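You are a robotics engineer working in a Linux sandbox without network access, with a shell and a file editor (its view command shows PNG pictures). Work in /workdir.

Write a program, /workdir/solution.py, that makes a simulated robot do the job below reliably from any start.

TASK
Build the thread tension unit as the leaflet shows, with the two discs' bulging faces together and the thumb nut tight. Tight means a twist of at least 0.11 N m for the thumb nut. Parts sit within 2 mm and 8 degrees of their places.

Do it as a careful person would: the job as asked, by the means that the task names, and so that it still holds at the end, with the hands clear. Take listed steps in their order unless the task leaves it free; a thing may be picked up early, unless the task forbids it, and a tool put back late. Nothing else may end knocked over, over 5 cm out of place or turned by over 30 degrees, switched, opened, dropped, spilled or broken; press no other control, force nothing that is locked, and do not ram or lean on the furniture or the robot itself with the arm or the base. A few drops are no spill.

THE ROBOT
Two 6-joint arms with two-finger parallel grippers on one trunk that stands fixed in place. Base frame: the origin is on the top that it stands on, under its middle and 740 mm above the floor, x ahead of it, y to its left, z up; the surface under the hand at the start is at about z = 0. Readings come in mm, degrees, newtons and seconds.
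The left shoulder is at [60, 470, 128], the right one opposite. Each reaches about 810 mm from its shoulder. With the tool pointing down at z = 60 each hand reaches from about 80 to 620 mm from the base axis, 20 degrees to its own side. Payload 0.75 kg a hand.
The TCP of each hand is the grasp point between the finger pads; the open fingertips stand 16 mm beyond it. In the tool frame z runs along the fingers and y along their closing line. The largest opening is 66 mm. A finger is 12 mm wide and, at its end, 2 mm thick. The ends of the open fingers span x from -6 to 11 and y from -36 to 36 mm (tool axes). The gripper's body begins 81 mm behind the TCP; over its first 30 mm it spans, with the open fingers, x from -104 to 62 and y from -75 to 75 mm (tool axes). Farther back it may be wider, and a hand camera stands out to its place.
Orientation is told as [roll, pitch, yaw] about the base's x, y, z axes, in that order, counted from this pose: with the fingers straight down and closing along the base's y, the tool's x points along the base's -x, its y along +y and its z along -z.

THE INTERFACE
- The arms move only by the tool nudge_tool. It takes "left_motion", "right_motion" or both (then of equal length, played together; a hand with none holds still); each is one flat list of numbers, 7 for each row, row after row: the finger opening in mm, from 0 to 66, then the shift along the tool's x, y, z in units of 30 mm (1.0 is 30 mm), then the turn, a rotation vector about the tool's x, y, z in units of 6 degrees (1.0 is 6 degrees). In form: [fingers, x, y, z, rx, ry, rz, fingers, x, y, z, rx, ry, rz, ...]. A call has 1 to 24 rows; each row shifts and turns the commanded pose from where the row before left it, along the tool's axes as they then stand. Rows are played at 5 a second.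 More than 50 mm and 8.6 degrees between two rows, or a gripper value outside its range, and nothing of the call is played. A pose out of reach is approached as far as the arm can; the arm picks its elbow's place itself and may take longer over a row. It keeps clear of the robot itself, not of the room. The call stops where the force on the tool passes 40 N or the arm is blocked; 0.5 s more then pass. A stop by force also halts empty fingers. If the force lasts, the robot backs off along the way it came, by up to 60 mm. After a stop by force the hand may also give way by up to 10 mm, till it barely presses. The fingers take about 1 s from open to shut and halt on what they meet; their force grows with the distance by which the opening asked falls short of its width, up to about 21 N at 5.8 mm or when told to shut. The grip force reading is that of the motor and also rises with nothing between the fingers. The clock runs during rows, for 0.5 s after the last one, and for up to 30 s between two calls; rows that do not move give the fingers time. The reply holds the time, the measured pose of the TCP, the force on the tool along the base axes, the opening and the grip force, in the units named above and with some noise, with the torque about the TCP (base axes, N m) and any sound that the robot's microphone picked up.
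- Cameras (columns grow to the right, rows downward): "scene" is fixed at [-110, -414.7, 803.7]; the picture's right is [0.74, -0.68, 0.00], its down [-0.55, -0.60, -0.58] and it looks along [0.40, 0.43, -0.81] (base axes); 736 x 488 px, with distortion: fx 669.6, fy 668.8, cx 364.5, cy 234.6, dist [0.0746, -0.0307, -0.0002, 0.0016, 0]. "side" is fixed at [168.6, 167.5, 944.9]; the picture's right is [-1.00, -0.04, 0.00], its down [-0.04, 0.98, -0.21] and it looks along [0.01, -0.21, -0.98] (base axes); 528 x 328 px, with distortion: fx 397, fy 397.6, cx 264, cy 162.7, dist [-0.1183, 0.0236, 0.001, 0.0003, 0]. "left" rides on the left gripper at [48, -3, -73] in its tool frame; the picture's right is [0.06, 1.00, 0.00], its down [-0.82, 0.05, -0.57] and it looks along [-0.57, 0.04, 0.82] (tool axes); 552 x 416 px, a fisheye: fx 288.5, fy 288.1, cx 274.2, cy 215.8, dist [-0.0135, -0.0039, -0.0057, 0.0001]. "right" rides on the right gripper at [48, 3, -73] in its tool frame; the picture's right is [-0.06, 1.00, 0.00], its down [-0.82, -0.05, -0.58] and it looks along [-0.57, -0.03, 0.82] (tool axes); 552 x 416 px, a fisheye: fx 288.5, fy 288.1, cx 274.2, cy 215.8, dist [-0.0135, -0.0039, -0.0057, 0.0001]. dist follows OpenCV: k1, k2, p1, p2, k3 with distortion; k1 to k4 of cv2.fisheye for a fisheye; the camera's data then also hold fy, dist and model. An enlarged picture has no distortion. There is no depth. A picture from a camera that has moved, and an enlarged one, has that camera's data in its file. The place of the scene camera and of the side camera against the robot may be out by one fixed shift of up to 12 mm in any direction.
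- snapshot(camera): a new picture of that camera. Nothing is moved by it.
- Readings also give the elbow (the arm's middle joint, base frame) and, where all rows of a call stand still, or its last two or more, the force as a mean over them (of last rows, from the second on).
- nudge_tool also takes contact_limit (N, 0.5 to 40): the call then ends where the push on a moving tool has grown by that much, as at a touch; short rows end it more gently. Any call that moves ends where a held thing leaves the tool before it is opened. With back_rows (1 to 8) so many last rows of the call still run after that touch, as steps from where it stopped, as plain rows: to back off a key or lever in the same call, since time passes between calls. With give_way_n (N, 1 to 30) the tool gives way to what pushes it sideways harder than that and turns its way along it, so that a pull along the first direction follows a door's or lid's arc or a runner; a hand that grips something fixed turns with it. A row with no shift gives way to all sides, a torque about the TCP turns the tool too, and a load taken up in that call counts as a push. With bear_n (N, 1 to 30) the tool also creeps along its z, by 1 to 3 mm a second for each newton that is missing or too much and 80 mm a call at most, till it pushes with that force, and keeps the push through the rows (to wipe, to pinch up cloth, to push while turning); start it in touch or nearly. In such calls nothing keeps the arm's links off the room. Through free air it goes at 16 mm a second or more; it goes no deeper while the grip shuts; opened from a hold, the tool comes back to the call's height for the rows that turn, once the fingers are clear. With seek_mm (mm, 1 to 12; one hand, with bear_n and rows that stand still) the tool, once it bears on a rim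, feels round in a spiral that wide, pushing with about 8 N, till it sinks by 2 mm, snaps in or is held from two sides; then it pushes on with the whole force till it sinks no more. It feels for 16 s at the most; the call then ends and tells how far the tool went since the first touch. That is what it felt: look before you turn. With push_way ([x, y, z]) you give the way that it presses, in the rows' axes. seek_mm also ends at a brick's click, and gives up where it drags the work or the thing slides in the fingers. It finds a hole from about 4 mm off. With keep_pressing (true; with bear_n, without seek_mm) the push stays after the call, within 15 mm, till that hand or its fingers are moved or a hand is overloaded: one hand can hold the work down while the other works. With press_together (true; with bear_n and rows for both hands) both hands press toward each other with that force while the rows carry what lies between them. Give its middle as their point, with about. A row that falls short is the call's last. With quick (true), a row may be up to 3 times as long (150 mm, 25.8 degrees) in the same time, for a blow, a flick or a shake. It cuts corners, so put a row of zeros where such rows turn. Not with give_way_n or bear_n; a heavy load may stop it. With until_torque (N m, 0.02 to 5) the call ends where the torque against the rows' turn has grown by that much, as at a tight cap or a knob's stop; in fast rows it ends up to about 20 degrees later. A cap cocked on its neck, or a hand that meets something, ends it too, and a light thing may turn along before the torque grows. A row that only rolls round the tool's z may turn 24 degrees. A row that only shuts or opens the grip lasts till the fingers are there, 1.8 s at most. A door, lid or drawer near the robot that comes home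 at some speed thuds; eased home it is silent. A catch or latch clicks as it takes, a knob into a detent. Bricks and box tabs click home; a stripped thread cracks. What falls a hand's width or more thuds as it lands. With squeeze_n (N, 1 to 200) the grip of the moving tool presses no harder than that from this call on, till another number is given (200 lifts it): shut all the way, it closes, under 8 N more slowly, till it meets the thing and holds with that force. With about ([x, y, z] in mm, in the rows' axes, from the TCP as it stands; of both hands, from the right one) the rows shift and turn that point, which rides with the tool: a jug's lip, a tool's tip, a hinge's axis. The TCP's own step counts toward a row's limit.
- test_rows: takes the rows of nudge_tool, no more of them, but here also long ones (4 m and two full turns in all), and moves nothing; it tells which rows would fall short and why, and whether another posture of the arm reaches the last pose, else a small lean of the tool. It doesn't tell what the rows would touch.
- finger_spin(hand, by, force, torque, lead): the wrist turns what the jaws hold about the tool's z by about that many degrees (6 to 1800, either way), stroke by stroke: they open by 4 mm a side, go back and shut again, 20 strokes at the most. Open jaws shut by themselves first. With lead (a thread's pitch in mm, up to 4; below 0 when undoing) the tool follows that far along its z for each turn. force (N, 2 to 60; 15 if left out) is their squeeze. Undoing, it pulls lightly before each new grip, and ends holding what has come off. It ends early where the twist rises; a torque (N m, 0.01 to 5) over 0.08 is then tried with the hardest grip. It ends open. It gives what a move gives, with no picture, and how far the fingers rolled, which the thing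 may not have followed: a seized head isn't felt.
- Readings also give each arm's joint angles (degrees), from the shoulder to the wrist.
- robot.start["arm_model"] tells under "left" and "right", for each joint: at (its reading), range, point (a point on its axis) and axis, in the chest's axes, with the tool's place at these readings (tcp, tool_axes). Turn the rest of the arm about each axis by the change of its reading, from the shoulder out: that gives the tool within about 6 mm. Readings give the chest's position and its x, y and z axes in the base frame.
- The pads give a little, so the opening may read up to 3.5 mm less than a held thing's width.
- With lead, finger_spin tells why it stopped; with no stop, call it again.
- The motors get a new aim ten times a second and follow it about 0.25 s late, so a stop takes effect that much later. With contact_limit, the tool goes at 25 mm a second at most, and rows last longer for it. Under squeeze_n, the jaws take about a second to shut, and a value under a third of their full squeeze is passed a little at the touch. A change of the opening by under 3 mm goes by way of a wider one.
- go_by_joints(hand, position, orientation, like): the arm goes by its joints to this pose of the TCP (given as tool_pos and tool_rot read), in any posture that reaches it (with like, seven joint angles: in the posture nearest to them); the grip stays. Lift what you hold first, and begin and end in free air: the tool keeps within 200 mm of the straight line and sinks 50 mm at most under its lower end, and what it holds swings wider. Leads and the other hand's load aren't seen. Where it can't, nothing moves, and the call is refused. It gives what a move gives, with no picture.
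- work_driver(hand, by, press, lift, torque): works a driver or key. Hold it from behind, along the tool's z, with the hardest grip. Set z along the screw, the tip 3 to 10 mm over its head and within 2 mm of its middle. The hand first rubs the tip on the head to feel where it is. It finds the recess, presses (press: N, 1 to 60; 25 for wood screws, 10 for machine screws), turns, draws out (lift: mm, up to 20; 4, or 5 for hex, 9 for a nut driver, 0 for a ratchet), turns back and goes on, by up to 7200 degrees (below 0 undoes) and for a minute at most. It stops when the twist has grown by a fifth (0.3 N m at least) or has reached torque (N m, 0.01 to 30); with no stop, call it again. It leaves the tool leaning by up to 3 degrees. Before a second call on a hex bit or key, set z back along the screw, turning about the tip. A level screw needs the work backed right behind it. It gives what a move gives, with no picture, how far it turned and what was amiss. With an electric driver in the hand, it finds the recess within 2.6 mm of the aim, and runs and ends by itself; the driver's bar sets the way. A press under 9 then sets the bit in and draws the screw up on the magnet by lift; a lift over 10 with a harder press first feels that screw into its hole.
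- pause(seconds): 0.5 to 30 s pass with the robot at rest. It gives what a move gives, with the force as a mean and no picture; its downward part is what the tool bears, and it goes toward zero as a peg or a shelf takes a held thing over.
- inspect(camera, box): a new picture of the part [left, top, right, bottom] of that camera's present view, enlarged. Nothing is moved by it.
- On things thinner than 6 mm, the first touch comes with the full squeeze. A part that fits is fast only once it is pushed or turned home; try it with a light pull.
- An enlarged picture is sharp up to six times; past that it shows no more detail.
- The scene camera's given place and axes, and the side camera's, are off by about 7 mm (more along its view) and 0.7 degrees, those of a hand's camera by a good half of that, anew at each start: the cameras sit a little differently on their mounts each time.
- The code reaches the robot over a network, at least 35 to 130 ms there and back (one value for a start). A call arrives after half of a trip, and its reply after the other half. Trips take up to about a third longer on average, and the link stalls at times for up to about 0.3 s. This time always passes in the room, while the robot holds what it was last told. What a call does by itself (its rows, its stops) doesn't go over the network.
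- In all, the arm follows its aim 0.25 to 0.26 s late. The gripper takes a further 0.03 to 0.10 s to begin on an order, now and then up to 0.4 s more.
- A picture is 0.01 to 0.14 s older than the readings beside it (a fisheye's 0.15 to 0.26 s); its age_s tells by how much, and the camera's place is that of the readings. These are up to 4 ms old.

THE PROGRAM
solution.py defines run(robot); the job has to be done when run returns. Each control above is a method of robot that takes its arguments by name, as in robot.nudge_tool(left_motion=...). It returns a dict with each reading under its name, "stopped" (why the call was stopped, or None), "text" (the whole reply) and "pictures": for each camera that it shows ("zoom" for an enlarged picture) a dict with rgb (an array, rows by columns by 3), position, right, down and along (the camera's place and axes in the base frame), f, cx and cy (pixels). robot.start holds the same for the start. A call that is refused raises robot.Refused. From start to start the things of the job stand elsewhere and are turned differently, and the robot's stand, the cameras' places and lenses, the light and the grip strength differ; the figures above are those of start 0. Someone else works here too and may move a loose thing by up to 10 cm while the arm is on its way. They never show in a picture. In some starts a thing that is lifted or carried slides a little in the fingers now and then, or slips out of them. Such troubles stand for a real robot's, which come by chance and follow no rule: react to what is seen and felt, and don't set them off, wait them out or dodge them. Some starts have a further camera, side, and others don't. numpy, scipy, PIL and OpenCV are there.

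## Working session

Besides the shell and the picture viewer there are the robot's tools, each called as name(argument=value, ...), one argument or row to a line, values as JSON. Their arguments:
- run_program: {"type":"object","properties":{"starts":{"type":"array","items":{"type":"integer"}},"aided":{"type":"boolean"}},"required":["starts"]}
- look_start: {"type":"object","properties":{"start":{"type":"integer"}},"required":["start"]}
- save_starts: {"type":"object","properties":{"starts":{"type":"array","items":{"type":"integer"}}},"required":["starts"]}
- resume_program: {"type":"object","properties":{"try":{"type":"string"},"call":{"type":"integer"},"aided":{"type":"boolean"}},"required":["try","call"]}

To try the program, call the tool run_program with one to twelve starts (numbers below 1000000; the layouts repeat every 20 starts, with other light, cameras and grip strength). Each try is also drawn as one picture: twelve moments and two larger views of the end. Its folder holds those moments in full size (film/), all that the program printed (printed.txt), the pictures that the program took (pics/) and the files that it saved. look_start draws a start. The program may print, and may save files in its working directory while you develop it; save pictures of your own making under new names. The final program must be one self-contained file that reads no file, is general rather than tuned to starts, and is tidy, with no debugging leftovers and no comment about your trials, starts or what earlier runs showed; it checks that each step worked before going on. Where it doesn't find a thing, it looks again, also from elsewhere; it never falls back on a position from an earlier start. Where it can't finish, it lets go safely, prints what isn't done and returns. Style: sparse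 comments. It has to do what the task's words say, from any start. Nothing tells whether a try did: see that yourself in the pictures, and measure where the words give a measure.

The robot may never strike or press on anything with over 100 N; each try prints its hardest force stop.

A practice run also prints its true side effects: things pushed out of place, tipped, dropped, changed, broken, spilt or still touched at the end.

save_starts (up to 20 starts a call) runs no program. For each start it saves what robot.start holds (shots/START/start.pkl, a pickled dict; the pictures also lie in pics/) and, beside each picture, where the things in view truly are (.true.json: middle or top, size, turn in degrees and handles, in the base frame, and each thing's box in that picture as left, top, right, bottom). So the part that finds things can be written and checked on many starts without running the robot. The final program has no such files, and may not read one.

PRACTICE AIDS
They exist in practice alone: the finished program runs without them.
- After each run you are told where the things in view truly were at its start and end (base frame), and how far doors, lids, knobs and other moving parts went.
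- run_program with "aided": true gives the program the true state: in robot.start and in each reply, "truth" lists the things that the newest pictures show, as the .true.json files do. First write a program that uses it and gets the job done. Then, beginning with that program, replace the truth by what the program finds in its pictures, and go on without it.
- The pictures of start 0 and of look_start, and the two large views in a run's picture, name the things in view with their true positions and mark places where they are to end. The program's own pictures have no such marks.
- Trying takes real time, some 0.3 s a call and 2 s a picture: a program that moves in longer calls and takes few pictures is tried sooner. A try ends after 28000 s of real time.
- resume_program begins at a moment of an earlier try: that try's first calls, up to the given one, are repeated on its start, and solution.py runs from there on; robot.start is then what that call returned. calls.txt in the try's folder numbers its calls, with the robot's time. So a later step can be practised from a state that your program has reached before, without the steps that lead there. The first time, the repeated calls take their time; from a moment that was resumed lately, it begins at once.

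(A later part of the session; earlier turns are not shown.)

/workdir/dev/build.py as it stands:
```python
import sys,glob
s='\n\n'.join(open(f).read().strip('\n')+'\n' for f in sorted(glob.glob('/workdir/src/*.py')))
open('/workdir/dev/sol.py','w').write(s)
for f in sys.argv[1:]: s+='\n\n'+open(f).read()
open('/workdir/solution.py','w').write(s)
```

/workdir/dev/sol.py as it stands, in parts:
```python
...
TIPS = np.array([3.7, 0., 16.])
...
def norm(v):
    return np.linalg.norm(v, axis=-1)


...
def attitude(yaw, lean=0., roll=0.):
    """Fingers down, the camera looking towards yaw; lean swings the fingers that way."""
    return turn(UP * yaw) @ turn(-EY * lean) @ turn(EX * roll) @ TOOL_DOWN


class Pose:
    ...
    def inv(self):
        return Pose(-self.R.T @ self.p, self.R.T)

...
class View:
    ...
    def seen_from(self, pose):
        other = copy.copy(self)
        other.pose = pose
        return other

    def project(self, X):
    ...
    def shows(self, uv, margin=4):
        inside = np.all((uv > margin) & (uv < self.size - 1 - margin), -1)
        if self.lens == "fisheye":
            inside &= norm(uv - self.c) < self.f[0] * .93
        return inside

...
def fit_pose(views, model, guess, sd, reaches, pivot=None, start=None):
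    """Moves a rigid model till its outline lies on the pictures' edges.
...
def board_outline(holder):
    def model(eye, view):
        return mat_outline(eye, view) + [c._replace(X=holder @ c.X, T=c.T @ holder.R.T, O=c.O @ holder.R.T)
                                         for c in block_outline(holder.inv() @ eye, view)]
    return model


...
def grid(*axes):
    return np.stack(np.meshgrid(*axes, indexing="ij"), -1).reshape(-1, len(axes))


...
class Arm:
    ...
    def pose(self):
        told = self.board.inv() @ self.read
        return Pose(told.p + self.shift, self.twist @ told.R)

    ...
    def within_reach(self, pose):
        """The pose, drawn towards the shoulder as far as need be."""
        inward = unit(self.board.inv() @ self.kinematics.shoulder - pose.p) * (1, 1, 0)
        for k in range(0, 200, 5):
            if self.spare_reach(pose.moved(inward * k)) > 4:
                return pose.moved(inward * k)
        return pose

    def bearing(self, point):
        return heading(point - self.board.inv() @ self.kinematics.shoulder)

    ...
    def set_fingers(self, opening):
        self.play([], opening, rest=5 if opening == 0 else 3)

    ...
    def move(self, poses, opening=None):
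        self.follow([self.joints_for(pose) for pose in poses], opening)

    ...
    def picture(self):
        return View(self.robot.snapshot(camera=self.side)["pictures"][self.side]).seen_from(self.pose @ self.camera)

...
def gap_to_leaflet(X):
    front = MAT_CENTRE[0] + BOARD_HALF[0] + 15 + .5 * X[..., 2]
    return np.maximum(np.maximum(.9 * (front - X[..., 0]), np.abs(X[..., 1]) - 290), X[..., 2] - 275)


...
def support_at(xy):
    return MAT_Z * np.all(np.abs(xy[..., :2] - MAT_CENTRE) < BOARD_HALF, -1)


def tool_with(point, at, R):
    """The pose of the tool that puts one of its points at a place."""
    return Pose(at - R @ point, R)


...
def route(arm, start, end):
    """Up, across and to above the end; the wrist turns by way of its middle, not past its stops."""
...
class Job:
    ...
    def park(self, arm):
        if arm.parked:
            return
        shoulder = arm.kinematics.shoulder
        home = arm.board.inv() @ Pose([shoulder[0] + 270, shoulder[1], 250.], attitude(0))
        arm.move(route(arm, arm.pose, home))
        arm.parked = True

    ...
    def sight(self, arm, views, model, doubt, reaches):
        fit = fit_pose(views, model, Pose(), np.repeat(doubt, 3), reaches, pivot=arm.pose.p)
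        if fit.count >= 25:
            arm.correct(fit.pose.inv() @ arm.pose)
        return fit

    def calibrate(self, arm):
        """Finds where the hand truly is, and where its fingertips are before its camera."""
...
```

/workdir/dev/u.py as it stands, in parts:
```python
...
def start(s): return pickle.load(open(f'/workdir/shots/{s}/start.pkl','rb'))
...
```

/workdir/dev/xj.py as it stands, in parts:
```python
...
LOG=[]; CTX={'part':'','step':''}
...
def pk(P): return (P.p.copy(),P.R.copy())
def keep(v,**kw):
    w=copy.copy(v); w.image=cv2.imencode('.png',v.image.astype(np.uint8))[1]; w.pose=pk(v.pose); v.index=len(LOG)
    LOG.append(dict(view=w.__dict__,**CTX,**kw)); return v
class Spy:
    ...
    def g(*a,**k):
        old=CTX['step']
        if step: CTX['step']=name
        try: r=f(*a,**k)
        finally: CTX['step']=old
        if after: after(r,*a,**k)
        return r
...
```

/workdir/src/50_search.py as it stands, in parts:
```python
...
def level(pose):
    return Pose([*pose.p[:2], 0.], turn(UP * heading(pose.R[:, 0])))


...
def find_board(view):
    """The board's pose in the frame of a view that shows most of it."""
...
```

```bash
cd /workdir && df -h . | tail -1 && cat >> src/50_search.py <<'E'


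def search_area():
    """The places on the table and the board where a part may lie."""
    X = grid(np.arange(-270., 271, 15), np.arange(-420., 421, 15), [0.])
    X[:, 2] = support_at(X)
    return X[gap_to_leaflet(X) > 0]


def tiles(view, places):
    """Overlapping boxes of a view that together show those of the places that it sees well."""
    ray = places - view.pose.p
    uv = view.project(places)
    good = view.shows(uv, 2) & (-ray[:, 2] > .5 * norm(ray))
    if not good.any():
        return []
    side = min(view.f[0] * 260 / np.median(norm(ray[good])), view.size.min() - 1)
    uv, boxes, inner = uv[good], [], .4 * side
    corners = grid(*(np.linspace(0, n - 1 - side, 24) for n in view.size))
    at_border = np.c_[corners < 1, corners > view.size - 2 - side]
    low, high = corners + side / 2 - inner - side * at_border[:, :2], corners + side / 2 + inner + side * at_border[:, 2:]
    covers = np.all((uv >= low[:, None]) & (uv <= high[:, None]), -1)
    while covers.any():
        # The hardest place to cover goes first, which keeps the boxes few.
        options = covers.sum(0)
        able = covers[:, np.where(options > 0, options, np.inf).argmin()]
        k = (covers.sum(1) * able).argmax()
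        if covers[k].sum() > 3:
            boxes.append((covers[k].sum(), [int(x) for x in (*corners[k], *(corners[k] + side))]))
        covers = covers & ~covers[k]
    return [box for _, box in sorted(boxes, reverse=True)]
E
cat > dev/xd.py <<'E'
def run(robot):
    global JOB
    J=JOB=Job(Spy(robot)); r=J.robot
    b0=np.array([t for t in r.start['truth'] if 'job board' in t['name']][0]['centre'])*(1,1,0)-(25,0,0)
    ALL=list(r.start['truth'])
    def scan(cam,v,pose,X):
        keep(v.seen_from(pose),kind='whole',cam=cam,truth=r.truth,b0=b0,read=pk(v.pose)); ALL.extend(r.truth)
        for box in tiles(v.seen_from(pose),X):
            keep(View(r.inspect(camera=cam,box=box)['pictures']['zoom']).seen_from(pose),kind='tile',cam=cam,truth=r.truth,b0=b0,box=box)
    try:
        for A in J.arms: J.park(A)
        v=View(r.snapshot(camera='scene')['pictures']['scene']); f=find_board(v); J.board=level(f.pose); print('board',f.share,f.pose.p,b0)
        for A in J.arms: A.board=J.board
        scan('scene',v,f.pose.inv()@v.pose,search_area())
        if 'side' in r.start['pictures']:
            v=View(r.snapshot(camera='side')['pictures']['side']); g=fit_pose([v],mat_outline,f.pose,[10,10,10,1,1,1],(14,8,5,3,2)); print('side',g.share,g.pose.p)
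            scan('side',v,g.pose.inv()@v.pose,search_area())
        for A in J.arms:
            J.calibrate(A); s=np.sign(A.kinematics.shoulder[1])
            for x,y in ((-70,260),(40,120)):
                tips=np.array([x,s*y,150.]); P=A.within_reach(tool_with(TIPS,tips,attitude(A.bearing(tips))))
                A.move(route(A,A.pose,P),opening=66); A.set_fingers(66); J.sight(A,[A.picture()],board_outline(J.holder),(3.,1.),(20,12,6,4,2))
                v=A.picture(); X=search_area(); scan(A.side,v,v.pose,X[norm(X-v.pose.p)<330])
            J.park(A)
    finally:
        LOG.append(dict(kind='all',truth=ALL,b0=b0)); pickle.dump(LOG,open('log.pkl','wb')); print('pics',len(LOG))
E
cat > dev/t15.py <<'E'
from u import *
for s in range(20):
    p=start(s)['pictures']; v=View(p['scene']); f=find_board(v); 
    print(s,len(tiles(v.seen_from(f.pose.inv()@v.pose),search_area())), len(tiles(View(p['side']).seen_from(f.pose.inv()@View(p['side']).pose),search_area())) if 'side' in p else None,end=' | ')
E
python3 dev/build.py dev/xj.py dev/xd.py; cd dev; python3 t15.py
```

```text
/dev/vda        252G  2.0G   80G   3% /
0 16 16 | 1 14 17 | 2 13 20 | 3 17 18 | 4 12 16 | 5 9 20 | 6 17 21 | 7 14 19 | 8 13 21 | 9 8 17 | 10 15 17 | 11 14 17 | 12 15 19 | 13 16 14 | 14 14 19 | 15 11 2 | 16 11 5 | 17 14 3 | 18 8 0 | 19 14 23 | 
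```

```bash
cd /workdir && python3 - <<'E'
s=open('dev/xd.py').read()
a=s.index("        if 'side' in r.start"); b=s.index("        for A in J.arms:\n            J.calibrate")
open('dev/xd.py','w').write(s[:a]+s[b:])
E
python3 dev/build.py dev/xj.py dev/xd.py
```

```text
(no output)
```

run_program(
  starts=[0,1,2,3,4,5,6,7,8,9,12,14],
  aided=true,
)

```text
start 0: the program ran to its end; ended at 43 s after 61 calls; force stops 0; side effects: none; picture: runs/019_start0/film.png
truly, at the start (base frame, mm): tension disc middle [170.0, -175.0, 21.0], turned -90.0 degrees; tension disc middle [160.0, 145.0, 21.0], turned -90.0 degrees; spring cup middle [225.0, -100.0, 21.0], turned -90.0 degrees; beehive spring middle [74.0, 76.0, 9.0], turned -148.0 degrees; stop washer middle [270.0, -185.0, 20.0], turned -90.0 degrees; numbered dial middle [299.0, 223.0, 18.0], turned 26.0 degrees; thumb nut middle [314.0, 161.0, 18.0], turned 36.0 degrees; tension stud holder middle [220.0, 20.0, 51.0], turned -90.0 degrees; tension unit job board middle [245.0, 20.0, 13.0], turned -90.0 degrees; tension unit leaflet middle [515.0, 20.0, 133.0], turned -90.0 degrees
truly, at the end (base frame, mm): tension disc middle [170.0, -175.0, 21.0], turned -90.0 degrees; tension disc middle [160.0, 145.0, 21.0], turned -90.0 degrees; spring cup middle [225.0, -100.0, 21.0], turned -90.0 degrees; beehive spring middle [74.0, 76.0, 9.0], turned -148.0 degrees; stop washer middle [270.0, -185.0, 20.0], turned -90.0 degrees; numbered dial middle [299.0, 223.0, 18.0], turned 26.0 degrees; thumb nut middle [314.0, 161.0, 18.0], turned 36.0 degrees; white mailer left lid wing middle [243.0, -794.0, 2.0], turned to 0.0 degrees (shut 90.0, open 0.0); white mailer left inner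 wall middle [83.0, -716.0, 2.0], turned to 0.0 degrees (shut 90.0, open 0.0); white mailer left back ear middle [162.0, -782.0, 2.0], turned to 0.0 degrees (shut 90.0, open 0.0); white mailer left wall top middle [83.0, -745.0, 2.0], turned to 0.0 degrees (shut 90.0, open 0.0)
truly, parts that move: white mailer left lid wing turns from 90 (shut) to 0 (open) degrees: 0 at the start, 0 to 0 on the way, 0 at the end; white mailer left inner wall turns from 90 (shut) to 0 (open) degrees: 0 at the start, 0 to 0 on the way, 0 at the end; white mailer left back ear turns from 90 (shut) to 0 (open) degrees: 0 at the start, 0 to 0 on the way, 0 at the end; white mailer left wall top turns from 90 (shut) to 0 (open) degrees: 0 at the start, 0 to 0 on the way, 0 at the end
board 0.9370860927152318 [216.54  21.56  11.34] [220.  20.   0.]
    tips [ 3.82  1.03 18.06] 0.82
    sight 0.59 n165 shift [-7.39 -3.3   1.37] [-2.06  0.37  0.37] sd [0.72 1.09 0.52 0.09 0.2  0.11]
    sight 0.60 n212 shift [-8.43 -4.45  0.98] [-2.    0.42  0.27] sd [0.65 0.4  0.85 0.09 0.19 0.09]
    sight 0.62 n170 shift [-6.67 -2.92  1.63] [-2.06  0.29  0.25] sd [0.64 2.14 0.44 0.14 0.16 0.1 ]
    tips [6.91 1.72 7.11] 0.95
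    sight 0.64 n179 shift [-3.97  2.39 -1.76] [-0.57 -0.92 -2.42] sd [0.74 0.97 0.45 0.09 0.19 0.13]
    sight 0.81 n285 shift [-4.33  2.5  -1.64] [-0.66 -0.96 -2.36] sd [0.64 0.36 0.75 0.09 0.19 0.06]
    sight 0.63 n171 shift [-4.24  2.07 -1.02] [-0.71 -0.85 -2.43] sd [0.7  0.68 0.42 0.09 0.18 0.09]
pics 50

start 1: the program ran to its end; ended at 43 s after 58 calls; force stops 0; side effects: none; picture: runs/019_start1/film.png
truly, at the start (base frame, mm): tension disc middle [270.0, -125.0, 21.0], turned -90.0 degrees; tension disc middle [260.0, 195.0, 21.0], turned -90.0 degrees; spring cup middle [325.0, -50.0, 21.0], turned -90.0 degrees; beehive spring middle [404.0, 120.0, 20.0], turned 87.0 degrees; stop washer middle [370.0, -135.0, 20.0], turned -90.0 degrees; numbered dial middle [316.0, 190.0, 18.0], turned -23.0 degrees; thumb nut middle [469.0, -133.0, 18.0], turned 126.0 degrees; tension stud holder middle [320.0, 70.0, 51.0], turned -90.0 degrees; tension unit job board middle [345.0, 70.0, 13.0], turned -90.0 degrees; tension unit leaflet middle [617.0, 100.0, 133.0], turned -91.0 degrees
truly, at the end (base frame, mm): tension disc middle [270.0, -125.0, 21.0], turned -90.0 degrees; tension disc middle [260.0, 195.0, 21.0], turned -90.0 degrees; spring cup middle [325.0, -50.0, 21.0], turned -90.0 degrees; beehive spring middle [404.0, 120.0, 20.0], turned 87.0 degrees; stop washer middle [370.0, -135.0, 20.0], turned -90.0 degrees; numbered dial middle [316.0, 190.0, 18.0], turned -23.0 degrees; thumb nut middle [469.0, -133.0, 18.0], turned 126.0 degrees; white mailer left inner wall middle [183.0, -666.0, 2.0], turned to 0.0 degrees (shut 90.0, open 0.0); white mailer left back ear middle [262.0, -732.0, 2.0], turned to 0.0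 degrees (shut 90.0, open 0.0); white mailer left lid wing middle [343.0, -744.0, 2.0], turned to 0.0 degrees (shut 90.0, open 0.0); white mailer left wall top middle [183.0, -695.0, 2.0], turned to 0.0 degrees (shut 90.0, open 0.0); white mailer left outer wall middle [183.0, -725.0, 2.0], turned to -0.0 degrees (shut 90.0, open 0.0); white mailer left front ear middle [103.0, -732.0, 2.0], turned to -0.0 degrees (shut 90.0, open 0.0); white mailer lid middle [342.0, -835.0, 2.0], turned to -0.0 degrees (shut 90.0, open 0.0); white mailer back wall middle [263.0, -835.0, 2.0], turned to -0.0 degrees (shut 90.0, open 0.0); white mailer tuck flap middle [417.0, -835.0, 2.0], turned to -0.0 degrees (shut 90.0, open 0.0)
truly, parts that move: white mailer left inner wall turns from 90 (shut) to 0 (open) degrees: 0 at the start, 0 to 0 on the way, 0 at the end; white mailer left wall top turns from 90 (shut) to 0 (open) degrees: 0 at the start, 0 to 0 on the way, 0 at the end; white mailer left lid wing turns from 90 (shut) to 0 (open) degrees: 0 at the start, 0 to 0 on the way, 0 at the end; white mailer lid turns from 90 (shut) to 0 (open) degrees: -0 at the start, -0 to -0 on the way, -0 at the end; white mailer back wall turns from 90 (shut) to 0 (open) degrees: -0 at the start, -0 to -0 on the way, -0 at the end; white mailer tuck flap turns from 90 (shut) to 0 (open) degrees: -0 at the start, -0 to -0 on the way, -0 at the end; white mailer left back ear turns from 90 (shut) to 0 (open) degrees: 0 at the start, 0 to 0 on the way, 0 at the end; white mailer left outer wall turns from 90 (shut) to 0 (open) degrees: -0 at the start, -0 to -0 on the way, -0 at the end
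board 0.9254237288135593 [319.49  74.67  12.38] [320.  70.   0.]
    tips [ 4.69 -0.97 20.82] 0.60
    sight 0.49 n151 shift [-3.5   3.04  0.31] [-0.62  0.36 -2.77] sd [0.76 1.18 0.54 0.16 0.21 0.16]
    sight 0.49 n172 shift [-4.95  2.99 -0.  ] [-0.72  0.18 -2.91] sd [0.77 0.6  1.05 0.16 0.25 0.13]
    sight 0.56 n152 shift [-4.5   3.77  1.18] [-0.65 -0.   -2.87] sd [2.21 1.69 0.72 0.19 0.53 0.13]
    tips [ 4.36 -4.48 11.72] 0.76
    sight 0.54 n149 shift [-3.97 14.6   0.81] [ 2.9  -3.24  3.22] sd [0.71 0.96 0.52 0.11 0.19 0.14]
    sight 0.62 n218 shift [-1.46 13.32 -0.24] [ 2.6  -3.59  3.46] sd [0.64 0.44 0.82 0.11 0.2  0.09]
    sight 0.61 n164 shift [-2.71 14.41  0.39] [ 2.77 -3.17  3.14] sd [0.76 0.75 0.46 0.12 0.2  0.1 ]
pics 47

start 2: the program ran to its end; ended at 43 s after 60 calls; force stops 0; side effects: none; picture: runs/019_start2/film.png
truly, at the start (base frame, mm): tension disc middle [170.0, -125.0, 21.0], turned -90.0 degrees; tension disc middle [160.0, 195.0, 21.0], turned -90.0 degrees; spring cup middle [225.0, -50.0, 21.0], turned -90.0 degrees; beehive spring middle [315.0, -11.0, 20.0], turned -160.0 degrees; stop washer middle [270.0, -135.0, 20.0], turned -90.0 degrees; numbered dial middle [226.0, 349.0, 18.0], turned -76.0 degrees; thumb nut middle [286.0, 193.0, 18.0], turned -171.0 degrees; tension stud holder middle [220.0, 70.0, 51.0], turned -90.0 degrees; tension unit leaflet middle [512.0, 33.0, 133.0], turned -91.0 degrees; tension unit job board middle [245.0, 70.0, 13.0], turned -90.0 degrees
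truly, at the end (base frame, mm): tension disc middle [170.0, -125.0, 21.0], turned -90.0 degrees; tension disc middle [160.0, 195.0, 21.0], turned -90.0 degrees; spring cup middle [225.0, -50.0, 21.0], turned -90.0 degrees; beehive spring middle [315.0, -11.0, 20.0], turned -160.0 degrees; stop washer middle [270.0, -135.0, 20.0], turned -90.0 degrees; numbered dial middle [226.0, 349.0, 18.0], turned -76.0 degrees; thumb nut middle [286.0, 193.0, 18.0], turned -171.0 degrees; white mailer left lid wing middle [243.0, -744.0, 2.0], turned to 0.0 degrees (shut 90.0, open 0.0); white mailer left back ear middle [162.0, -732.0, 2.0], turned to 0.0 degrees (shut 90.0, open 0.0); white mailer left inner wall middle [83.0, -666.0, 2.0], turned to 0.0 degrees (shut 90.0, open 0.0); white mailer left wall top middle [83.0, -695.0, 2.0], turned to 0.0 degrees (shut 90.0, open 0.0); white mailer left outer wall middle [83.0, -725.0, 2.0], turned to -0.0 degrees (shut 90.0, open 0.0); white mailer tuck flap middle [317.0, -835.0, 2.0], turned to -0.0 degrees (shut 90.0, open 0.0); white mailer lid middle [242.0, -835.0, 2.0], turned to -0.0 degrees (shut 90.0, open 0.0)
truly, parts that move: white mailer left lid wing turns from 90 (shut) to 0 (open) degrees: 0 at the start, 0 to 0 on the way, 0 at the end; white mailer left back ear turns from 90 (shut) to 0 (open) degrees: 0 at the start, 0 to 0 on the way, 0 at the end; white mailer left inner wall turns from 90 (shut) to 0 (open) degrees: 0 at the start, 0 to 0 on the way, 0 at the end; white mailer tuck flap turns from 90 (shut) to 0 (open) degrees: -0 at the start, -0 to -0 on the way, -0 at the end; white mailer left wall top turns from 90 (shut) to 0 (open) degrees: 0 at the start, 0 to 0 on the way, 0 at the end; white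 mailer left outer wall turns from 90 (shut) to 0 (open) degrees: -0 at the start, -0 to -0 on the way, -0 at the end; white mailer lid turns from 90 (shut) to 0 (open) degrees: -0 at the start, -0 to -0 on the way, -0 at the end
board 0.7615894039735099 [223.18  69.81  16.29] [220.  70.   0.]
    tips [ 4.2  -3.4  12.02] 0.65
    sight 0.54 n153 shift [ 0.79 -5.14  1.85] [-0.92 -1.45 -1.35] sd [0.74 1.23 0.47 0.1  0.19 0.12]
    sight 0.58 n204 shift [ 0.33 -5.96  1.63] [-0.74 -1.57 -1.14] sd [0.66 0.42 0.89 0.1  0.2  0.1 ]
    sight 0.59 n160 shift [ 1.36 -5.18  2.17] [-0.6  -1.58 -1.12] sd [0.68 2.45 0.48 0.16 0.17 0.13]
    tips [ 0.15  1.94 19.95] 0.86
    sight 0.62 n176 shift [ 1.74  0.77 -0.75] [ 0.43  0.93 -0.09] sd [0.74 0.97 0.49 0.1  0.2  0.11]
    sight 0.70 n248 shift [ 1.5   0.65 -1.09] [ 0.4   0.87 -0.14] sd [0.7  0.37 0.81 0.1  0.21 0.06]
    sight 0.64 n175 shift [ 1.83  1.51 -0.57] [0.6  0.96 0.18] sd [0.72 0.71 0.4  0.1  0.18 0.09]
pics 49

start 3: the program ran to its end; ended at 36 s after 63 calls; force stops 0; side effects: none; picture: runs/019_start3/film.png
truly, at the start (base frame, mm): tension disc middle [220.0, -225.0, 21.0], turned -90.0 degrees; tension disc middle [210.0, 95.0, 21.0], turned -90.0 degrees; spring cup middle [275.0, -150.0, 21.0], turned -90.0 degrees; beehive spring middle [164.0, -23.0, 20.0], turned 127.0 degrees; stop washer middle [320.0, -235.0, 20.0], turned -90.0 degrees; numbered dial middle [355.0, -58.0, 18.0], turned -131.0 degrees; thumb nut middle [361.0, -141.0, 18.0], turned -52.0 degrees; tension stud holder middle [270.0, -30.0, 51.0], turned -90.0 degrees; tension unit job board middle [295.0, -30.0, 13.0], turned -90.0 degrees
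truly, at the end (base frame, mm): tension disc middle [220.0, -225.0, 21.0], turned -90.0 degrees; tension disc middle [210.0, 95.0, 21.0], turned -90.0 degrees; spring cup middle [275.0, -150.0, 21.0], turned -90.0 degrees; beehive spring middle [164.0, -23.0, 20.0], turned 127.0 degrees; stop washer middle [320.0, -235.0, 20.0], turned -90.0 degrees; numbered dial middle [355.0, -58.0, 18.0], turned -131.0 degrees; thumb nut middle [361.0, -141.0, 18.0], turned -52.0 degrees; white mailer left inner wall middle [133.0, -766.0, 2.0], turned to 0.0 degrees (shut 90.0, open 0.0)
truly, parts that move: white mailer left inner wall turns from 90 (shut) to 0 (open) degrees: 0 at the start, 0 to 0 on the way, 0 at the end
board 0.8509933774834437 [270.51 -34.29  11.42] [270. -30.   0.]
    tips [ 0.56  0.84 14.07] 0.92
    sight 0.60 n169 shift [-0.73 -7.81  1.22] [-1.22 -0.22 -2.58] sd [0.64 1.07 0.45 0.09 0.18 0.09]
    sight 0.58 n207 shift [-0.48 -8.82  0.85] [-1.08 -0.31 -2.58] sd [0.65 0.41 0.88 0.1  0.2  0.09]
    sight 0.59 n161 shift [-0.48 -8.51  1.7 ] [-1.17 -0.27 -2.59] sd [0.74 2.26 0.43 0.14 0.18 0.12]
    tips [ 0.31 -0.42 14.23] 0.91
    sight 0.53 n164 shift [ 1.93 -7.46 -1.14] [-1.83 -0.52 -3.27] sd [0.75 0.93 0.48 0.13 0.19 0.14]
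    sight 0.60 n214 shift [ 0.64 -6.7  -1.18] [-2.02 -0.56 -3.22] sd [0.64 0.44 0.82 0.11 0.2  0.09]
    sight 0.62 n169 shift [ 2.57 -7.56 -0.64] [-1.9  -0.15 -3.29] sd [0.84 0.72 0.46 0.11 0.21 0.1 ]
pics 52

start 4: the program ran to its end; ended at 43 s after 58 calls; force stops 0; side effects: none; picture: runs/019_start4/film.png
truly, at the start (base frame, mm): tension disc middle [220.0, -125.0, 21.0], turned -90.0 degrees; tension disc middle [210.0, 195.0, 21.0], turned -90.0 degrees; spring cup middle [275.0, -50.0, 21.0], turned -90.0 degrees; beehive spring middle [208.0, 87.0, 20.0], turned 156.0 degrees; stop washer middle [320.0, -135.0, 20.0], turned -90.0 degrees; numbered dial middle [280.0, 227.0, 18.0], turned 6.0 degrees; thumb nut middle [395.0, 179.0, 18.0], turned 51.0 degrees; tension stud holder middle [270.0, 70.0, 51.0], turned -90.0 degrees; tension unit job board middle [295.0, 70.0, 13.0], turned -90.0 degrees; tension unit leaflet middle [562.0, 81.0, 133.0], turned -90.0 degrees
truly, at the end (base frame, mm): tension disc middle [220.0, -125.0, 21.0], turned -90.0 degrees; tension disc middle [210.0, 195.0, 21.0], turned -90.0 degrees; spring cup middle [275.0, -50.0, 21.0], turned -90.0 degrees; beehive spring middle [208.0, 87.0, 20.0], turned 156.0 degrees; stop washer middle [320.0, -135.0, 20.0], turned -90.0 degrees; numbered dial middle [280.0, 227.0, 18.0], turned 6.0 degrees; thumb nut middle [395.0, 179.0, 18.0], turned 51.0 degrees; white mailer left lid wing middle [293.0, -744.0, 2.0], turned to 0.0 degrees (shut 90.0, open 0.0); white mailer left inner wall middle [133.0, -666.0, 2.0], turned to 0.0 degrees (shut 90.0, open 0.0); white mailer left back ear middle [212.0, -732.0, 2.0], turned to 0.0 degrees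 (shut 90.0, open 0.0); white mailer left wall top middle [133.0, -695.0, 2.0], turned to 0.0 degrees (shut 90.0, open 0.0); white mailer left outer wall middle [133.0, -725.0, 2.0], turned to -0.0 degrees (shut 90.0, open 0.0); white mailer lid middle [292.0, -835.0, 2.0], turned to -0.0 degrees (shut 90.0, open 0.0); white mailer tuck flap middle [367.0, -835.0, 2.0], turned to -0.0 degrees (shut 90.0, open 0.0); tension stud holder middle [270.0, 70.0, 51.0], turned -90.0 degrees; white mailer left front ear middle [53.0, -732.0, 2.0], turned to -0.0 degrees (shut 90.0, open 0.0)
truly, parts that move: white mailer left lid wing turns from 90 (shut) to 0 (open) degrees: 0 at the start, 0 to 0 on the way, 0 at the end; white mailer left inner wall turns from 90 (shut) to 0 (open) degrees: 0 at the start, 0 to 0 on the way, 0 at the end; white mailer left back ear turns from 90 (shut) to 0 (open) degrees: 0 at the start, 0 to 0 on the way, 0 at the end; white mailer left wall top turns from 90 (shut) to 0 (open) degrees: 0 at the start, 0 to 0 on the way, 0 at the end; white mailer left outer wall turns from 90 (shut) to 0 (open) degrees: -0 at the start, -0 to -0 on the way, -0 at the end; white mailer tuck flap turns from 90 (shut) to 0 (open) degrees: -0 at the start, -0 to -0 on the way, -0 at the end; white mailer lid turns from 90 (shut) to 0 (open) degrees: -0 at the start, -0 to -0 on the way, -0 at the end; white mailer left front ear turns from 90 (shut) to 0 (open) degrees: -0 at the start, -0 to -0 on the way, -0 at the end
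board 0.9312977099236641 [270.47  84.73  -2.49] [270.  70.   0.]
    tips [ 5.56 -0.61 14.7 ] 1.00
    sight 0.57 n181 shift [ 7.74 24.01  1.21] [ 5.37  0.11 -4.81] sd [0.68 0.73 0.47 0.11 0.19 0.1 ]
    sight 0.61 n213 shift [ 7.03 25.15  0.02] [ 5.48  0.33 -4.88] sd [0.66 0.46 0.94 0.11 0.21 0.07]
    sight 0.58 n155 shift [ 7.47 25.27 -0.47] [ 5.38  0.39 -4.84] sd [0.81 2.16 0.62 0.16 0.23 0.12]
    tips [-0.75  8.03 20.77] 0.81
    sight 0.63 n177 shift [ 0.62 10.68  2.26] [ 0.99  3.34 -4.26] sd [0.73 0.86 0.53 0.09 0.2  0.09]
    sight 0.63 n222 shift [-1.13 11.83  0.66] [ 0.93  3.09 -4.7 ] sd [0.69 0.4  0.92 0.11 0.21 0.09]
    sight 0.67 n184 shift [ 1.05 11.17  2.  ] [ 1.34  3.21 -3.94] sd [0.78 0.69 0.44 0.1  0.2  0.09]
pics 47

start 5: the program ran to its end; ended at 38 s after 55 calls; force stops 0; side effects: none; picture: runs/019_start5/film.png
truly, at the start (base frame, mm): tension disc middle [220.0, -175.0, 21.0], turned -90.0 degrees; tension disc middle [210.0, 145.0, 21.0], turned -90.0 degrees; spring cup middle [275.0, -100.0, 21.0], turned -90.0 degrees; beehive spring middle [368.0, 8.0, 20.0], turned -154.0 degrees; stop washer middle [320.0, -185.0, 20.0], turned -90.0 degrees; numbered dial middle [403.0, 111.0, 18.0], turned 1.0 degrees; thumb nut middle [221.0, 216.0, 18.0], turned -156.0 degrees; tension stud holder middle [270.0, 20.0, 51.0], turned -90.0 degrees; tension unit job board middle [295.0, 20.0, 13.0], turned -90.0 degrees; tension unit leaflet middle [571.0, 18.0, 133.0], turned -90.0 degrees
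truly, at the end (base frame, mm): tension disc middle [220.0, -175.0, 21.0], turned -90.0 degrees; tension disc middle [210.0, 145.0, 21.0], turned -90.0 degrees; spring cup middle [275.0, -100.0, 21.0], turned -90.0 degrees; beehive spring middle [368.0, 8.0, 20.0], turned -154.0 degrees; stop washer middle [320.0, -185.0, 20.0], turned -90.0 degrees; numbered dial middle [403.0, 111.0, 18.0], turned 1.0 degrees; thumb nut middle [221.0, 216.0, 18.0], turned -156.0 degrees; white mailer left inner wall middle [133.0, -716.0, 2.0], turned to 0.0 degrees (shut 90.0, open 0.0); white mailer left lid wing middle [293.0, -794.0, 2.0], turned to 0.0 degrees (shut 90.0, open 0.0); white mailer left back ear middle [212.0, -782.0, 2.0], turned to 0.0 degrees (shut 90.0, open 0.0); white mailer left wall top middle [133.0, -745.0, 2.0], turned to 0.0 degrees (shut 90.0, open 0.0); white mailer left outer wall middle [133.0, -775.0, 2.0], turned to -0.0 degrees (shut 90.0, open 0.0)
truly, parts that move: white mailer left lid wing turns from 90 (shut) to 0 (open) degrees: 0 at the start, 0 to 0 on the way, 0 at the end; white mailer left inner wall turns from 90 (shut) to 0 (open) degrees: 0 at the start, 0 to 0 on the way, 0 at the end; white mailer left back ear turns from 90 (shut) to 0 (open) degrees: 0 at the start, 0 to 0 on the way, 0 at the end; white mailer left wall top turns from 90 (shut) to 0 (open) degrees: 0 at the start, 0 to 0 on the way, 0 at the end; white mailer left outer wall turns from 90 (shut) to 0 (open) degrees: -0 at the start, -0 to -0 on the way, -0 at the end
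board 0.9021739130434783 [269.09  26.7   -1.25] [270.  20.   0.]
    tips [ 1.89 -1.   18.73] 0.91
    sight 0.54 n164 shift [-1.17  0.45  0.11] [-0.98 -2.64  3.22] sd [0.76 1.05 0.46 0.13 0.19 0.14]
    sight 0.56 n197 shift [-0.72  1.23 -0.48] [-0.57 -2.81  3.18] sd [0.66 0.42 0.88 0.11 0.21 0.09]
    sight 0.58 n159 shift [-0.5   1.7   0.18] [-0.55 -2.62  3.42] sd [0.85 2.15 0.51 0.15 0.21 0.11]
    tips [ 3.68 -1.17 14.3 ] 0.76
    sight 0.63 n178 shift [ 2.09  3.3  -0.28] [-1.59  0.46  2.87] sd [0.66 0.8  0.45 0.08 0.18 0.08]
    sight 0.63 n222 shift [ 1.84  3.43 -0.73] [-1.6   0.36  2.97] sd [0.64 0.4  0.85 0.1  0.2  0.09]
    sight 0.63 n171 shift [ 1.91  3.35 -0.32] [-1.51  0.59  2.87] sd [0.62 0.72 0.43 0.1  0.16 0.1 ]
pics 44

start 6: the program ran to its end; ended at 40 s after 63 calls; force stops 0; side effects: none; picture: runs/019_start6/film.png
truly, at the start (base frame, mm): tension disc middle [170.0, -175.0, 21.0], turned -90.0 degrees; tension disc middle [160.0, 145.0, 21.0], turned -90.0 degrees; spring cup middle [225.0, -100.0, 21.0], turned -90.0 degrees; beehive spring middle [255.0, 284.0, 20.0], turned -128.0 degrees; stop washer middle [270.0, -185.0, 20.0], turned -90.0 degrees; numbered dial middle [290.0, 182.0, 18.0], turned 135.0 degrees; thumb nut middle [177.0, 239.0, 18.0], turned -104.0 degrees; tension unit leaflet middle [515.0, 20.0, 133.0], turned -90.0 degrees; tension stud holder middle [220.0, 20.0, 51.0], turned -90.0 degrees; tension unit job board middle [245.0, 20.0, 13.0], turned -90.0 degrees
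truly, at the end (base frame, mm): tension disc middle [170.0, -175.0, 21.0], turned -90.0 degrees; tension disc middle [160.0, 145.0, 21.0], turned -90.0 degrees; spring cup middle [225.0, -100.0, 21.0], turned -90.0 degrees; beehive spring middle [255.0, 284.0, 20.0], turned -128.0 degrees; stop washer middle [270.0, -185.0, 20.0], turned -90.0 degrees; numbered dial middle [290.0, 182.0, 18.0], turned 135.0 degrees; thumb nut middle [177.0, 239.0, 18.0], turned -104.0 degrees; white mailer left lid wing middle [243.0, -794.0, 2.0], turned to 0.0 degrees (shut 90.0, open 0.0); white mailer left back ear middle [162.0, -782.0, 2.0], turned to 0.0 degrees (shut 90.0, open 0.0); white mailer left inner wall middle [83.0, -716.0, 2.0], turned to 0.0 degrees (shut 90.0, open 0.0); white mailer left wall top middle [83.0, -745.0, 2.0], turned to 0.0 degrees (shut 90.0, open 0.0)
truly, parts that move: white mailer left lid wing turns from 90 (shut) to 0 (open) degrees: 0 at the start, 0 to 0 on the way, 0 at the end; white mailer left inner wall turns from 90 (shut) to 0 (open) degrees: 0 at the start, 0 to 0 on the way, 0 at the end; white mailer left wall top turns from 90 (shut) to 0 (open) degrees: 0 at the start, 0 to 0 on the way, 0 at the end; white mailer left back ear turns from 90 (shut) to 0 (open) degrees: 0 at the start, 0 to 0 on the way, 0 at the end
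board 0.9304635761589404 [208.82  24.39  10.76] [220.  20.   0.]
    tips [ 4.82  0.45 10.86] 1.00
    sight 0.58 n162 shift [-19.75   4.77   0.5 ] [-1.94  3.5   0.09] sd [0.71 1.35 0.58 0.09 0.2  0.13]
    sight 0.76 n268 shift [-23.88   3.11  -0.68] [-1.73  3.64 -0.14] sd [0.63 0.36 0.78 0.08 0.19 0.05]
    sight 0.59 n160 shift [-18.95   4.2    0.59] [-2.07  3.17 -0.04] sd [0.72 2.32 0.45 0.15 0.18 0.12]
    tips [ 5.28  3.83 10.28] 0.70
    sight 0.60 n163 shift [-20.95  18.42   1.26] [ 5.17 -0.17 -2.21] sd [0.71 0.81 0.54 0.09 0.19 0.13]
    sight 0.78 n276 shift [-20.12  17.85  -0.5 ] [ 5.1  -0.4  -2.09] sd [0.63 0.36 0.77 0.09 0.19 0.06]
    sight 0.65 n175 shift [-18.9   18.37   0.35] [ 5.09 -0.95 -2.01] sd [0.67 0.63 0.43 0.09 0.17 0.08]
pics 52

start 7: the program ran to its end; ended at 40 s after 59 calls; force stops 0; side effects: none; picture: runs/019_start7/film.png
truly, at the start (base frame, mm): tension disc middle [270.0, -125.0, 21.0], turned -90.0 degrees; tension disc middle [260.0, 195.0, 21.0], turned -90.0 degrees; spring cup middle [325.0, -50.0, 21.0], turned -90.0 degrees; beehive spring middle [162.0, 229.0, 7.0], turned 100.0 degrees; stop washer middle [370.0, -135.0, 20.0], turned -90.0 degrees; numbered dial middle [430.0, -24.0, 18.0], turned -92.0 degrees; thumb nut middle [145.0, 0.0, 7.0], turned 63.0 degrees; tension stud holder middle [320.0, 70.0, 51.0], turned -90.0 degrees; tension unit job board middle [345.0, 70.0, 13.0], turned -90.0 degrees; tension unit leaflet middle [619.0, 59.0, 133.0], turned -89.0 degrees
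truly, at the end (base frame, mm): tension disc middle [270.0, -125.0, 21.0], turned -90.0 degrees; tension disc middle [260.0, 195.0, 21.0], turned -90.0 degrees; spring cup middle [325.0, -50.0, 21.0], turned -90.0 degrees; beehive spring middle [162.0, 229.0, 7.0], turned 100.0 degrees; stop washer middle [370.0, -135.0, 20.0], turned -90.0 degrees; numbered dial middle [430.0, -24.0, 18.0], turned -92.0 degrees; thumb nut middle [145.0, 0.0, 7.0], turned 63.0 degrees; white mailer left inner wall middle [183.0, -666.0, 2.0], turned to 0.0 degrees (shut 90.0, open 0.0); white mailer left wall top middle [183.0, -695.0, 2.0], turned to 0.0 degrees (shut 90.0, open 0.0); white mailer left back ear middle [262.0, -732.0, 2.0], turned to 0.0 degrees (shut 90.0, open 0.0); white mailer left lid wing middle [343.0, -744.0, 2.0], turned to 0.0 degrees (shut 90.0, open 0.0); white mailer left outer wall middle [183.0, -725.0, 2.0], turned to -0.0 degrees (shut 90.0, open 0.0); white mailer left front ear middle [103.0, -732.0, 2.0], turned to -0.0 degrees (shut 90.0, open 0.0); white mailer lid middle [342.0, -835.0, 2.0], turned to -0.0 degrees (shut 90.0, open 0.0)
truly, parts that move: white mailer left inner wall turns from 90 (shut) to 0 (open) degrees: 0 at the start, 0 to 0 on the way, 0 at the end; white mailer left wall top turns from 90 (shut) to 0 (open) degrees: 0 at the start, 0 to 0 on the way, 0 at the end; white mailer left back ear turns from 90 (shut) to 0 (open) degrees: 0 at the start, 0 to 0 on the way, 0 at the end; white mailer left lid wing turns from 90 (shut) to 0 (open) degrees: 0 at the start, 0 to 0 on the way, 0 at the end; white mailer left outer wall turns from 90 (shut) to 0 (open) degrees: -0 at the start, -0 to -0 on the way, -0 at the end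; white mailer left front ear turns from 90 (shut) to 0 (open) degrees: -0 at the start, -0 to -0 on the way, -0 at the end; white mailer lid turns from 90 (shut) to 0 (open) degrees: -0 at the start, -0 to -0 on the way, -0 at the end; white mailer back wall turns from 90 (shut) to 0 (open) degrees: -0 at the start, -0 to -0 on the way, -0 at the end
board 0.8305785123966942 [313.96  62.7    5.05] [320.  70.   0.]
    tips [ 4.97  3.29 11.6 ] 0.78
    sight 0.54 n159 shift [ -5.33 -12.18   1.13] [ 0.45 -2.98 -3.08] sd [0.64 1.4  0.5  0.14 0.17 0.15]
    sight 0.54 n192 shift [-4.35 -8.55  1.41] [ 1.02 -2.86 -3.07] sd [0.64 0.5  1.01 0.11 0.21 0.11]
    sight 0.58 n156 shift [-4.13 -9.04  0.68] [ 0.61 -2.56 -2.83] sd [0.81 2.24 0.72 0.16 0.26 0.12]
    tips [ 1.64 -4.09 18.63] 0.91
    sight 0.55 n167 shift [-4.83 -9.43 -0.75] [-1.1  -0.38  2.58] sd [0.77 0.96 0.48 0.12 0.21 0.14]
    sight 0.61 n215 shift [-4.69 -9.64 -0.95] [-1.05 -0.42  2.76] sd [0.64 0.43 0.84 0.11 0.2  0.09]
    sight 0.60 n162 shift [-3.81 -9.64 -0.19] [-1.05 -0.03  2.52] sd [0.85 0.73 0.45 0.11 0.22 0.1 ]
pics 48

start 8: the program ran to its end; ended at 43 s after 65 calls; force stops 0; side effects: none; picture: runs/019_start8/film.png
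truly, at the start (base frame, mm): tension disc middle [220.0, -175.0, 21.0], turned -90.0 degrees; tension disc middle [210.0, 145.0, 21.0], turned -90.0 degrees; spring cup middle [275.0, -100.0, 21.0], turned -90.0 degrees; beehive spring middle [404.0, 21.0, 20.0], turned -32.0 degrees; stop washer middle [320.0, -185.0, 20.0], turned -90.0 degrees; numbered dial middle [220.0, 221.0, 18.0], turned -103.0 degrees; thumb nut middle [146.0, 150.0, 18.0], turned -128.0 degrees; tension stud holder middle [270.0, 20.0, 51.0], turned -90.0 degrees; tension unit job board middle [295.0, 20.0, 13.0], turned -90.0 degrees; tension unit leaflet middle [562.0, 38.0, 133.0], turned -90.0 degrees
truly, at the end (base frame, mm): tension disc middle [220.0, -175.0, 21.0], turned -90.0 degrees; tension disc middle [210.0, 145.0, 21.0], turned -90.0 degrees; spring cup middle [275.0, -100.0, 21.0], turned -90.0 degrees; beehive spring middle [404.0, 21.0, 20.0], turned -32.0 degrees; stop washer middle [320.0, -185.0, 20.0], turned -90.0 degrees; numbered dial middle [220.0, 221.0, 18.0], turned -103.0 degrees; thumb nut middle [146.0, 150.0, 18.0], turned -128.0 degrees; white mailer left inner wall middle [133.0, -716.0, 2.0], turned to 0.0 degrees (shut 90.0, open 0.0); white mailer left lid wing middle [293.0, -794.0, 2.0], turned to 0.0 degrees (shut 90.0, open 0.0); white mailer left back ear middle [212.0, -781.0, 2.0], turned to 0.0 degrees (shut 90.0, open 0.0); white mailer left wall top middle [133.0, -745.0, 2.0], turned to 0.0 degrees (shut 90.0, open 0.0); white mailer left outer wall middle [133.0, -775.0, 2.0], turned to -0.0 degrees (shut 90.0, open 0.0)
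truly, parts that move: white mailer left inner wall turns from 90 (shut) to 0 (open) degrees: 0 at the start, 0 to 0 on the way, 0 at the end; white mailer left lid wing turns from 90 (shut) to 0 (open) degrees: 0 at the start, 0 to 0 on the way, 0 at the end; white mailer left back ear turns from 90 (shut) to 0 (open) degrees: 0 at the start, 0 to 0 on the way, 0 at the end; white mailer left wall top turns from 90 (shut) to 0 (open) degrees: 0 at the start, 0 to 0 on the way, 0 at the end; white mailer left outer wall turns from 90 (shut) to 0 (open) degrees: -0 at the start, -0 to -0 on the way, -0 at the end
board 0.8166089965397924 [266.87  32.29  12.1 ] [270.  20.   0.]
    tips [4.28 4.18 7.54] 0.79
    sight 0.49 n138 shift [-7.5   5.12  1.22] [-1.07 -3.05  0.95] sd [0.97 5.84 0.54 0.25 0.22 0.26]
    sight 0.54 n139 shift [-7.12  5.04  0.84] [-1.14 -3.01  1.13] sd [0.64 0.82 0.48 0.11 0.18 0.13]
    sight 0.58 n205 shift [-7.91  4.96  0.83] [-0.58 -3.32  0.92] sd [0.64 0.44 0.85 0.1  0.2  0.09]
    sight 0.56 n150 shift [-5.72  5.96  1.16] [-0.61 -2.91  1.22] sd [0.76 2.27 0.47 0.14 0.2  0.12]
    tips [ 3.73 -2.06  9.44] 0.74
    sight 0.57 n159 shift [-3.19 14.26 -0.08] [ 0.92 -0.44  1.3 ] sd [0.69 0.94 0.49 0.1  0.19 0.12]
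    sight 0.62 n218 shift [-1.84 14.04 -0.43] [ 0.73 -0.75  1.45] sd [0.64 0.43 0.82 0.1  0.2  0.09]
    sight 0.61 n165 shift [-2.32 15.45  0.57] [ 0.77 -0.38  1.38] sd [0.69 0.76 0.43 0.11 0.18 0.11]
pics 52

start 9: the program ran to its end; ended at 39 s after 56 calls; force stops 0; side effects: none; picture: runs/019_start9/film.png
truly, at the start (base frame, mm): tension disc middle [170.0, -125.0, 21.0], turned -90.0 degrees; tension disc middle [160.0, 195.0, 21.0], turned -90.0 degrees; spring cup middle [225.0, -50.0, 21.0], turned -90.0 degrees; beehive spring middle [80.0, 185.0, 9.0], turned 110.0 degrees; stop washer middle [270.0, -135.0, 20.0], turned -90.0 degrees; numbered dial middle [104.0, 230.0, 18.0], turned 126.0 degrees; thumb nut middle [286.0, -29.0, 18.0], turned -19.0 degrees; tension unit leaflet middle [509.0, 99.0, 133.0], turned -90.0 degrees; tension stud holder middle [220.0, 70.0, 51.0], turned -90.0 degrees; tension unit job board middle [245.0, 70.0, 13.0], turned -90.0 degrees
truly, at the end (base frame, mm): tension disc middle [170.0, -125.0, 21.0], turned -90.0 degrees; tension disc middle [160.0, 195.0, 21.0], turned -90.0 degrees; spring cup middle [225.0, -50.0, 21.0], turned -90.0 degrees; beehive spring middle [80.0, 185.0, 9.0], turned 110.0 degrees; stop washer middle [270.0, -135.0, 20.0], turned -90.0 degrees; numbered dial middle [104.0, 230.0, 18.0], turned 126.0 degrees; thumb nut middle [286.0, -29.0, 18.0], turned -19.0 degrees; white mailer left lid wing middle [243.0, -744.0, 2.0], turned to 0.0 degrees (shut 90.0, open 0.0); white mailer left back ear middle [162.0, -732.0, 2.0], turned to 0.0 degrees (shut 90.0, open 0.0); white mailer left inner wall middle [83.0, -666.0, 2.0], turned to 0.0 degrees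 (shut 90.0, open 0.0); white mailer left wall top middle [83.0, -695.0, 2.0], turned to 0.0 degrees (shut 90.0, open 0.0); white mailer left outer wall middle [83.0, -725.0, 2.0], turned to -0.0 degrees (shut 90.0, open 0.0); white mailer tuck flap middle [317.0, -835.0, 2.0], turned to -0.0 degrees (shut 90.0, open 0.0); tension unit leaflet middle [509.0, 99.0, 133.0], turned -90.0 degrees; white mailer lid middle [242.0, -835.0, 2.0], turned to -0.0 degrees (shut 90.0, open 0.0)
truly, parts that move: white mailer left lid wing turns from 90 (shut) to 0 (open) degrees: 0 at the start, 0 to 0 on the way, 0 at the end; white mailer left back ear turns from 90 (shut) to 0 (open) degrees: 0 at the start, 0 to 0 on the way, 0 at the end; white mailer left inner wall turns from 90 (shut) to 0 (open) degrees: 0 at the start, 0 to 0 on the way, 0 at the end; white mailer left wall top turns from 90 (shut) to 0 (open) degrees: 0 at the start, 0 to 0 on the way, 0 at the end; white mailer left outer wall turns from 90 (shut) to 0 (open) degrees: -0 at the start, -0 to -0 on the way, -0 at the end; white mailer tuck flap turns from 90 (shut) to 0 (open) degrees: -0 at the start, -0 to -0 on the way, -0 at the end; white mailer lid turns from 90 (shut) to 0 (open) degrees: -0 at the start, -0 to -0 on the way, -0 at the end
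board 0.5919732441471572 [229.19  83.78   6.56] [220.  70.   0.]
    tips [ 2.54 -0.41 23.55] 1.00
    sight 0.49 n150 shift [11.99 12.4   1.56] [ 0.48 -1.16  0.22] sd [0.88 1.21 0.59 0.16 0.23 0.17]
    sight 0.59 n208 shift [13.4  14.5   0.96] [ 0.61 -1.28  0.23] sd [0.73 0.44 0.93 0.11 0.22 0.07]
    sight 0.56 n151 shift [12.94 14.54  1.66] [ 0.48 -0.72  0.11] sd [0.88 2.23 0.55 0.16 0.23 0.12]
    tips [ 0.4  -2.21 15.97] 0.86
    sight 0.59 n163 shift [ 4.7  12.74  3.81] [ 1.46  2.21 -2.54] sd [0.79 0.84 0.53 0.09 0.21 0.13]
    sight 0.69 n243 shift [ 2.48 13.21  2.01] [ 1.41  2.43 -2.58] sd [0.7  0.38 0.81 0.1  0.22 0.07]
    sight 0.61 n167 shift [ 5.28 11.8   3.78] [ 1.7   2.14 -2.35] sd [0.78 0.76 0.41 0.11 0.2  0.1 ]
pics 45

start 12: the program ran to its end; ended at 39 s after 60 calls; force stops 0; side effects: none; picture: runs/019_start12/film.png
truly, at the start (base frame, mm): tension disc middle [170.0, -125.0, 21.0], turned -90.0 degrees; tension disc middle [160.0, 195.0, 21.0], turned -90.0 degrees; spring cup middle [225.0, -50.0, 21.0], turned -90.0 degrees; beehive spring middle [59.0, 144.0, 9.0], turned -68.0 degrees; stop washer middle [270.0, -135.0, 20.0], turned -90.0 degrees; numbered dial middle [368.0, -17.0, 18.0], turned 4.0 degrees; thumb nut middle [292.0, -181.0, 18.0], turned 25.0 degrees; tension stud holder middle [220.0, 70.0, 51.0], turned -90.0 degrees; tension unit job board middle [245.0, 70.0, 13.0], turned -90.0 degrees; tension unit leaflet middle [517.0, 76.0, 133.0], turned -88.0 degrees
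truly, at the end (base frame, mm): tension disc middle [170.0, -125.0, 21.0], turned -90.0 degrees; tension disc middle [160.0, 195.0, 21.0], turned -90.0 degrees; spring cup middle [225.0, -50.0, 21.0], turned -90.0 degrees; beehive spring middle [59.0, 144.0, 9.0], turned -68.0 degrees; stop washer middle [270.0, -135.0, 20.0], turned -90.0 degrees; numbered dial middle [368.0, -17.0, 18.0], turned 4.0 degrees; thumb nut middle [292.0, -181.0, 18.0], turned 25.0 degrees; white mailer left lid wing middle [243.0, -744.0, 2.0], turned to 0.0 degrees (shut 90.0, open 0.0); white mailer left back ear middle [162.0, -732.0, 2.0], turned to 0.0 degrees (shut 90.0, open 0.0); white mailer left inner wall middle [83.0, -666.0, 2.0], turned to 0.0 degrees (shut 90.0, open 0.0); white mailer left wall top middle [83.0, -695.0, 2.0], turned to 0.0 degrees (shut 90.0, open 0.0); white mailer left outer wall middle [83.0, -725.0, 2.0], turned to -0.0 degrees (shut 90.0, open 0.0); white mailer tuck flap middle [317.0, -835.0, 2.0], turned to -0.0 degrees (shut 90.0, open 0.0); white mailer lid middle [242.0, -835.0, 2.0], turned to -0.0 degrees (shut 90.0, open 0.0)
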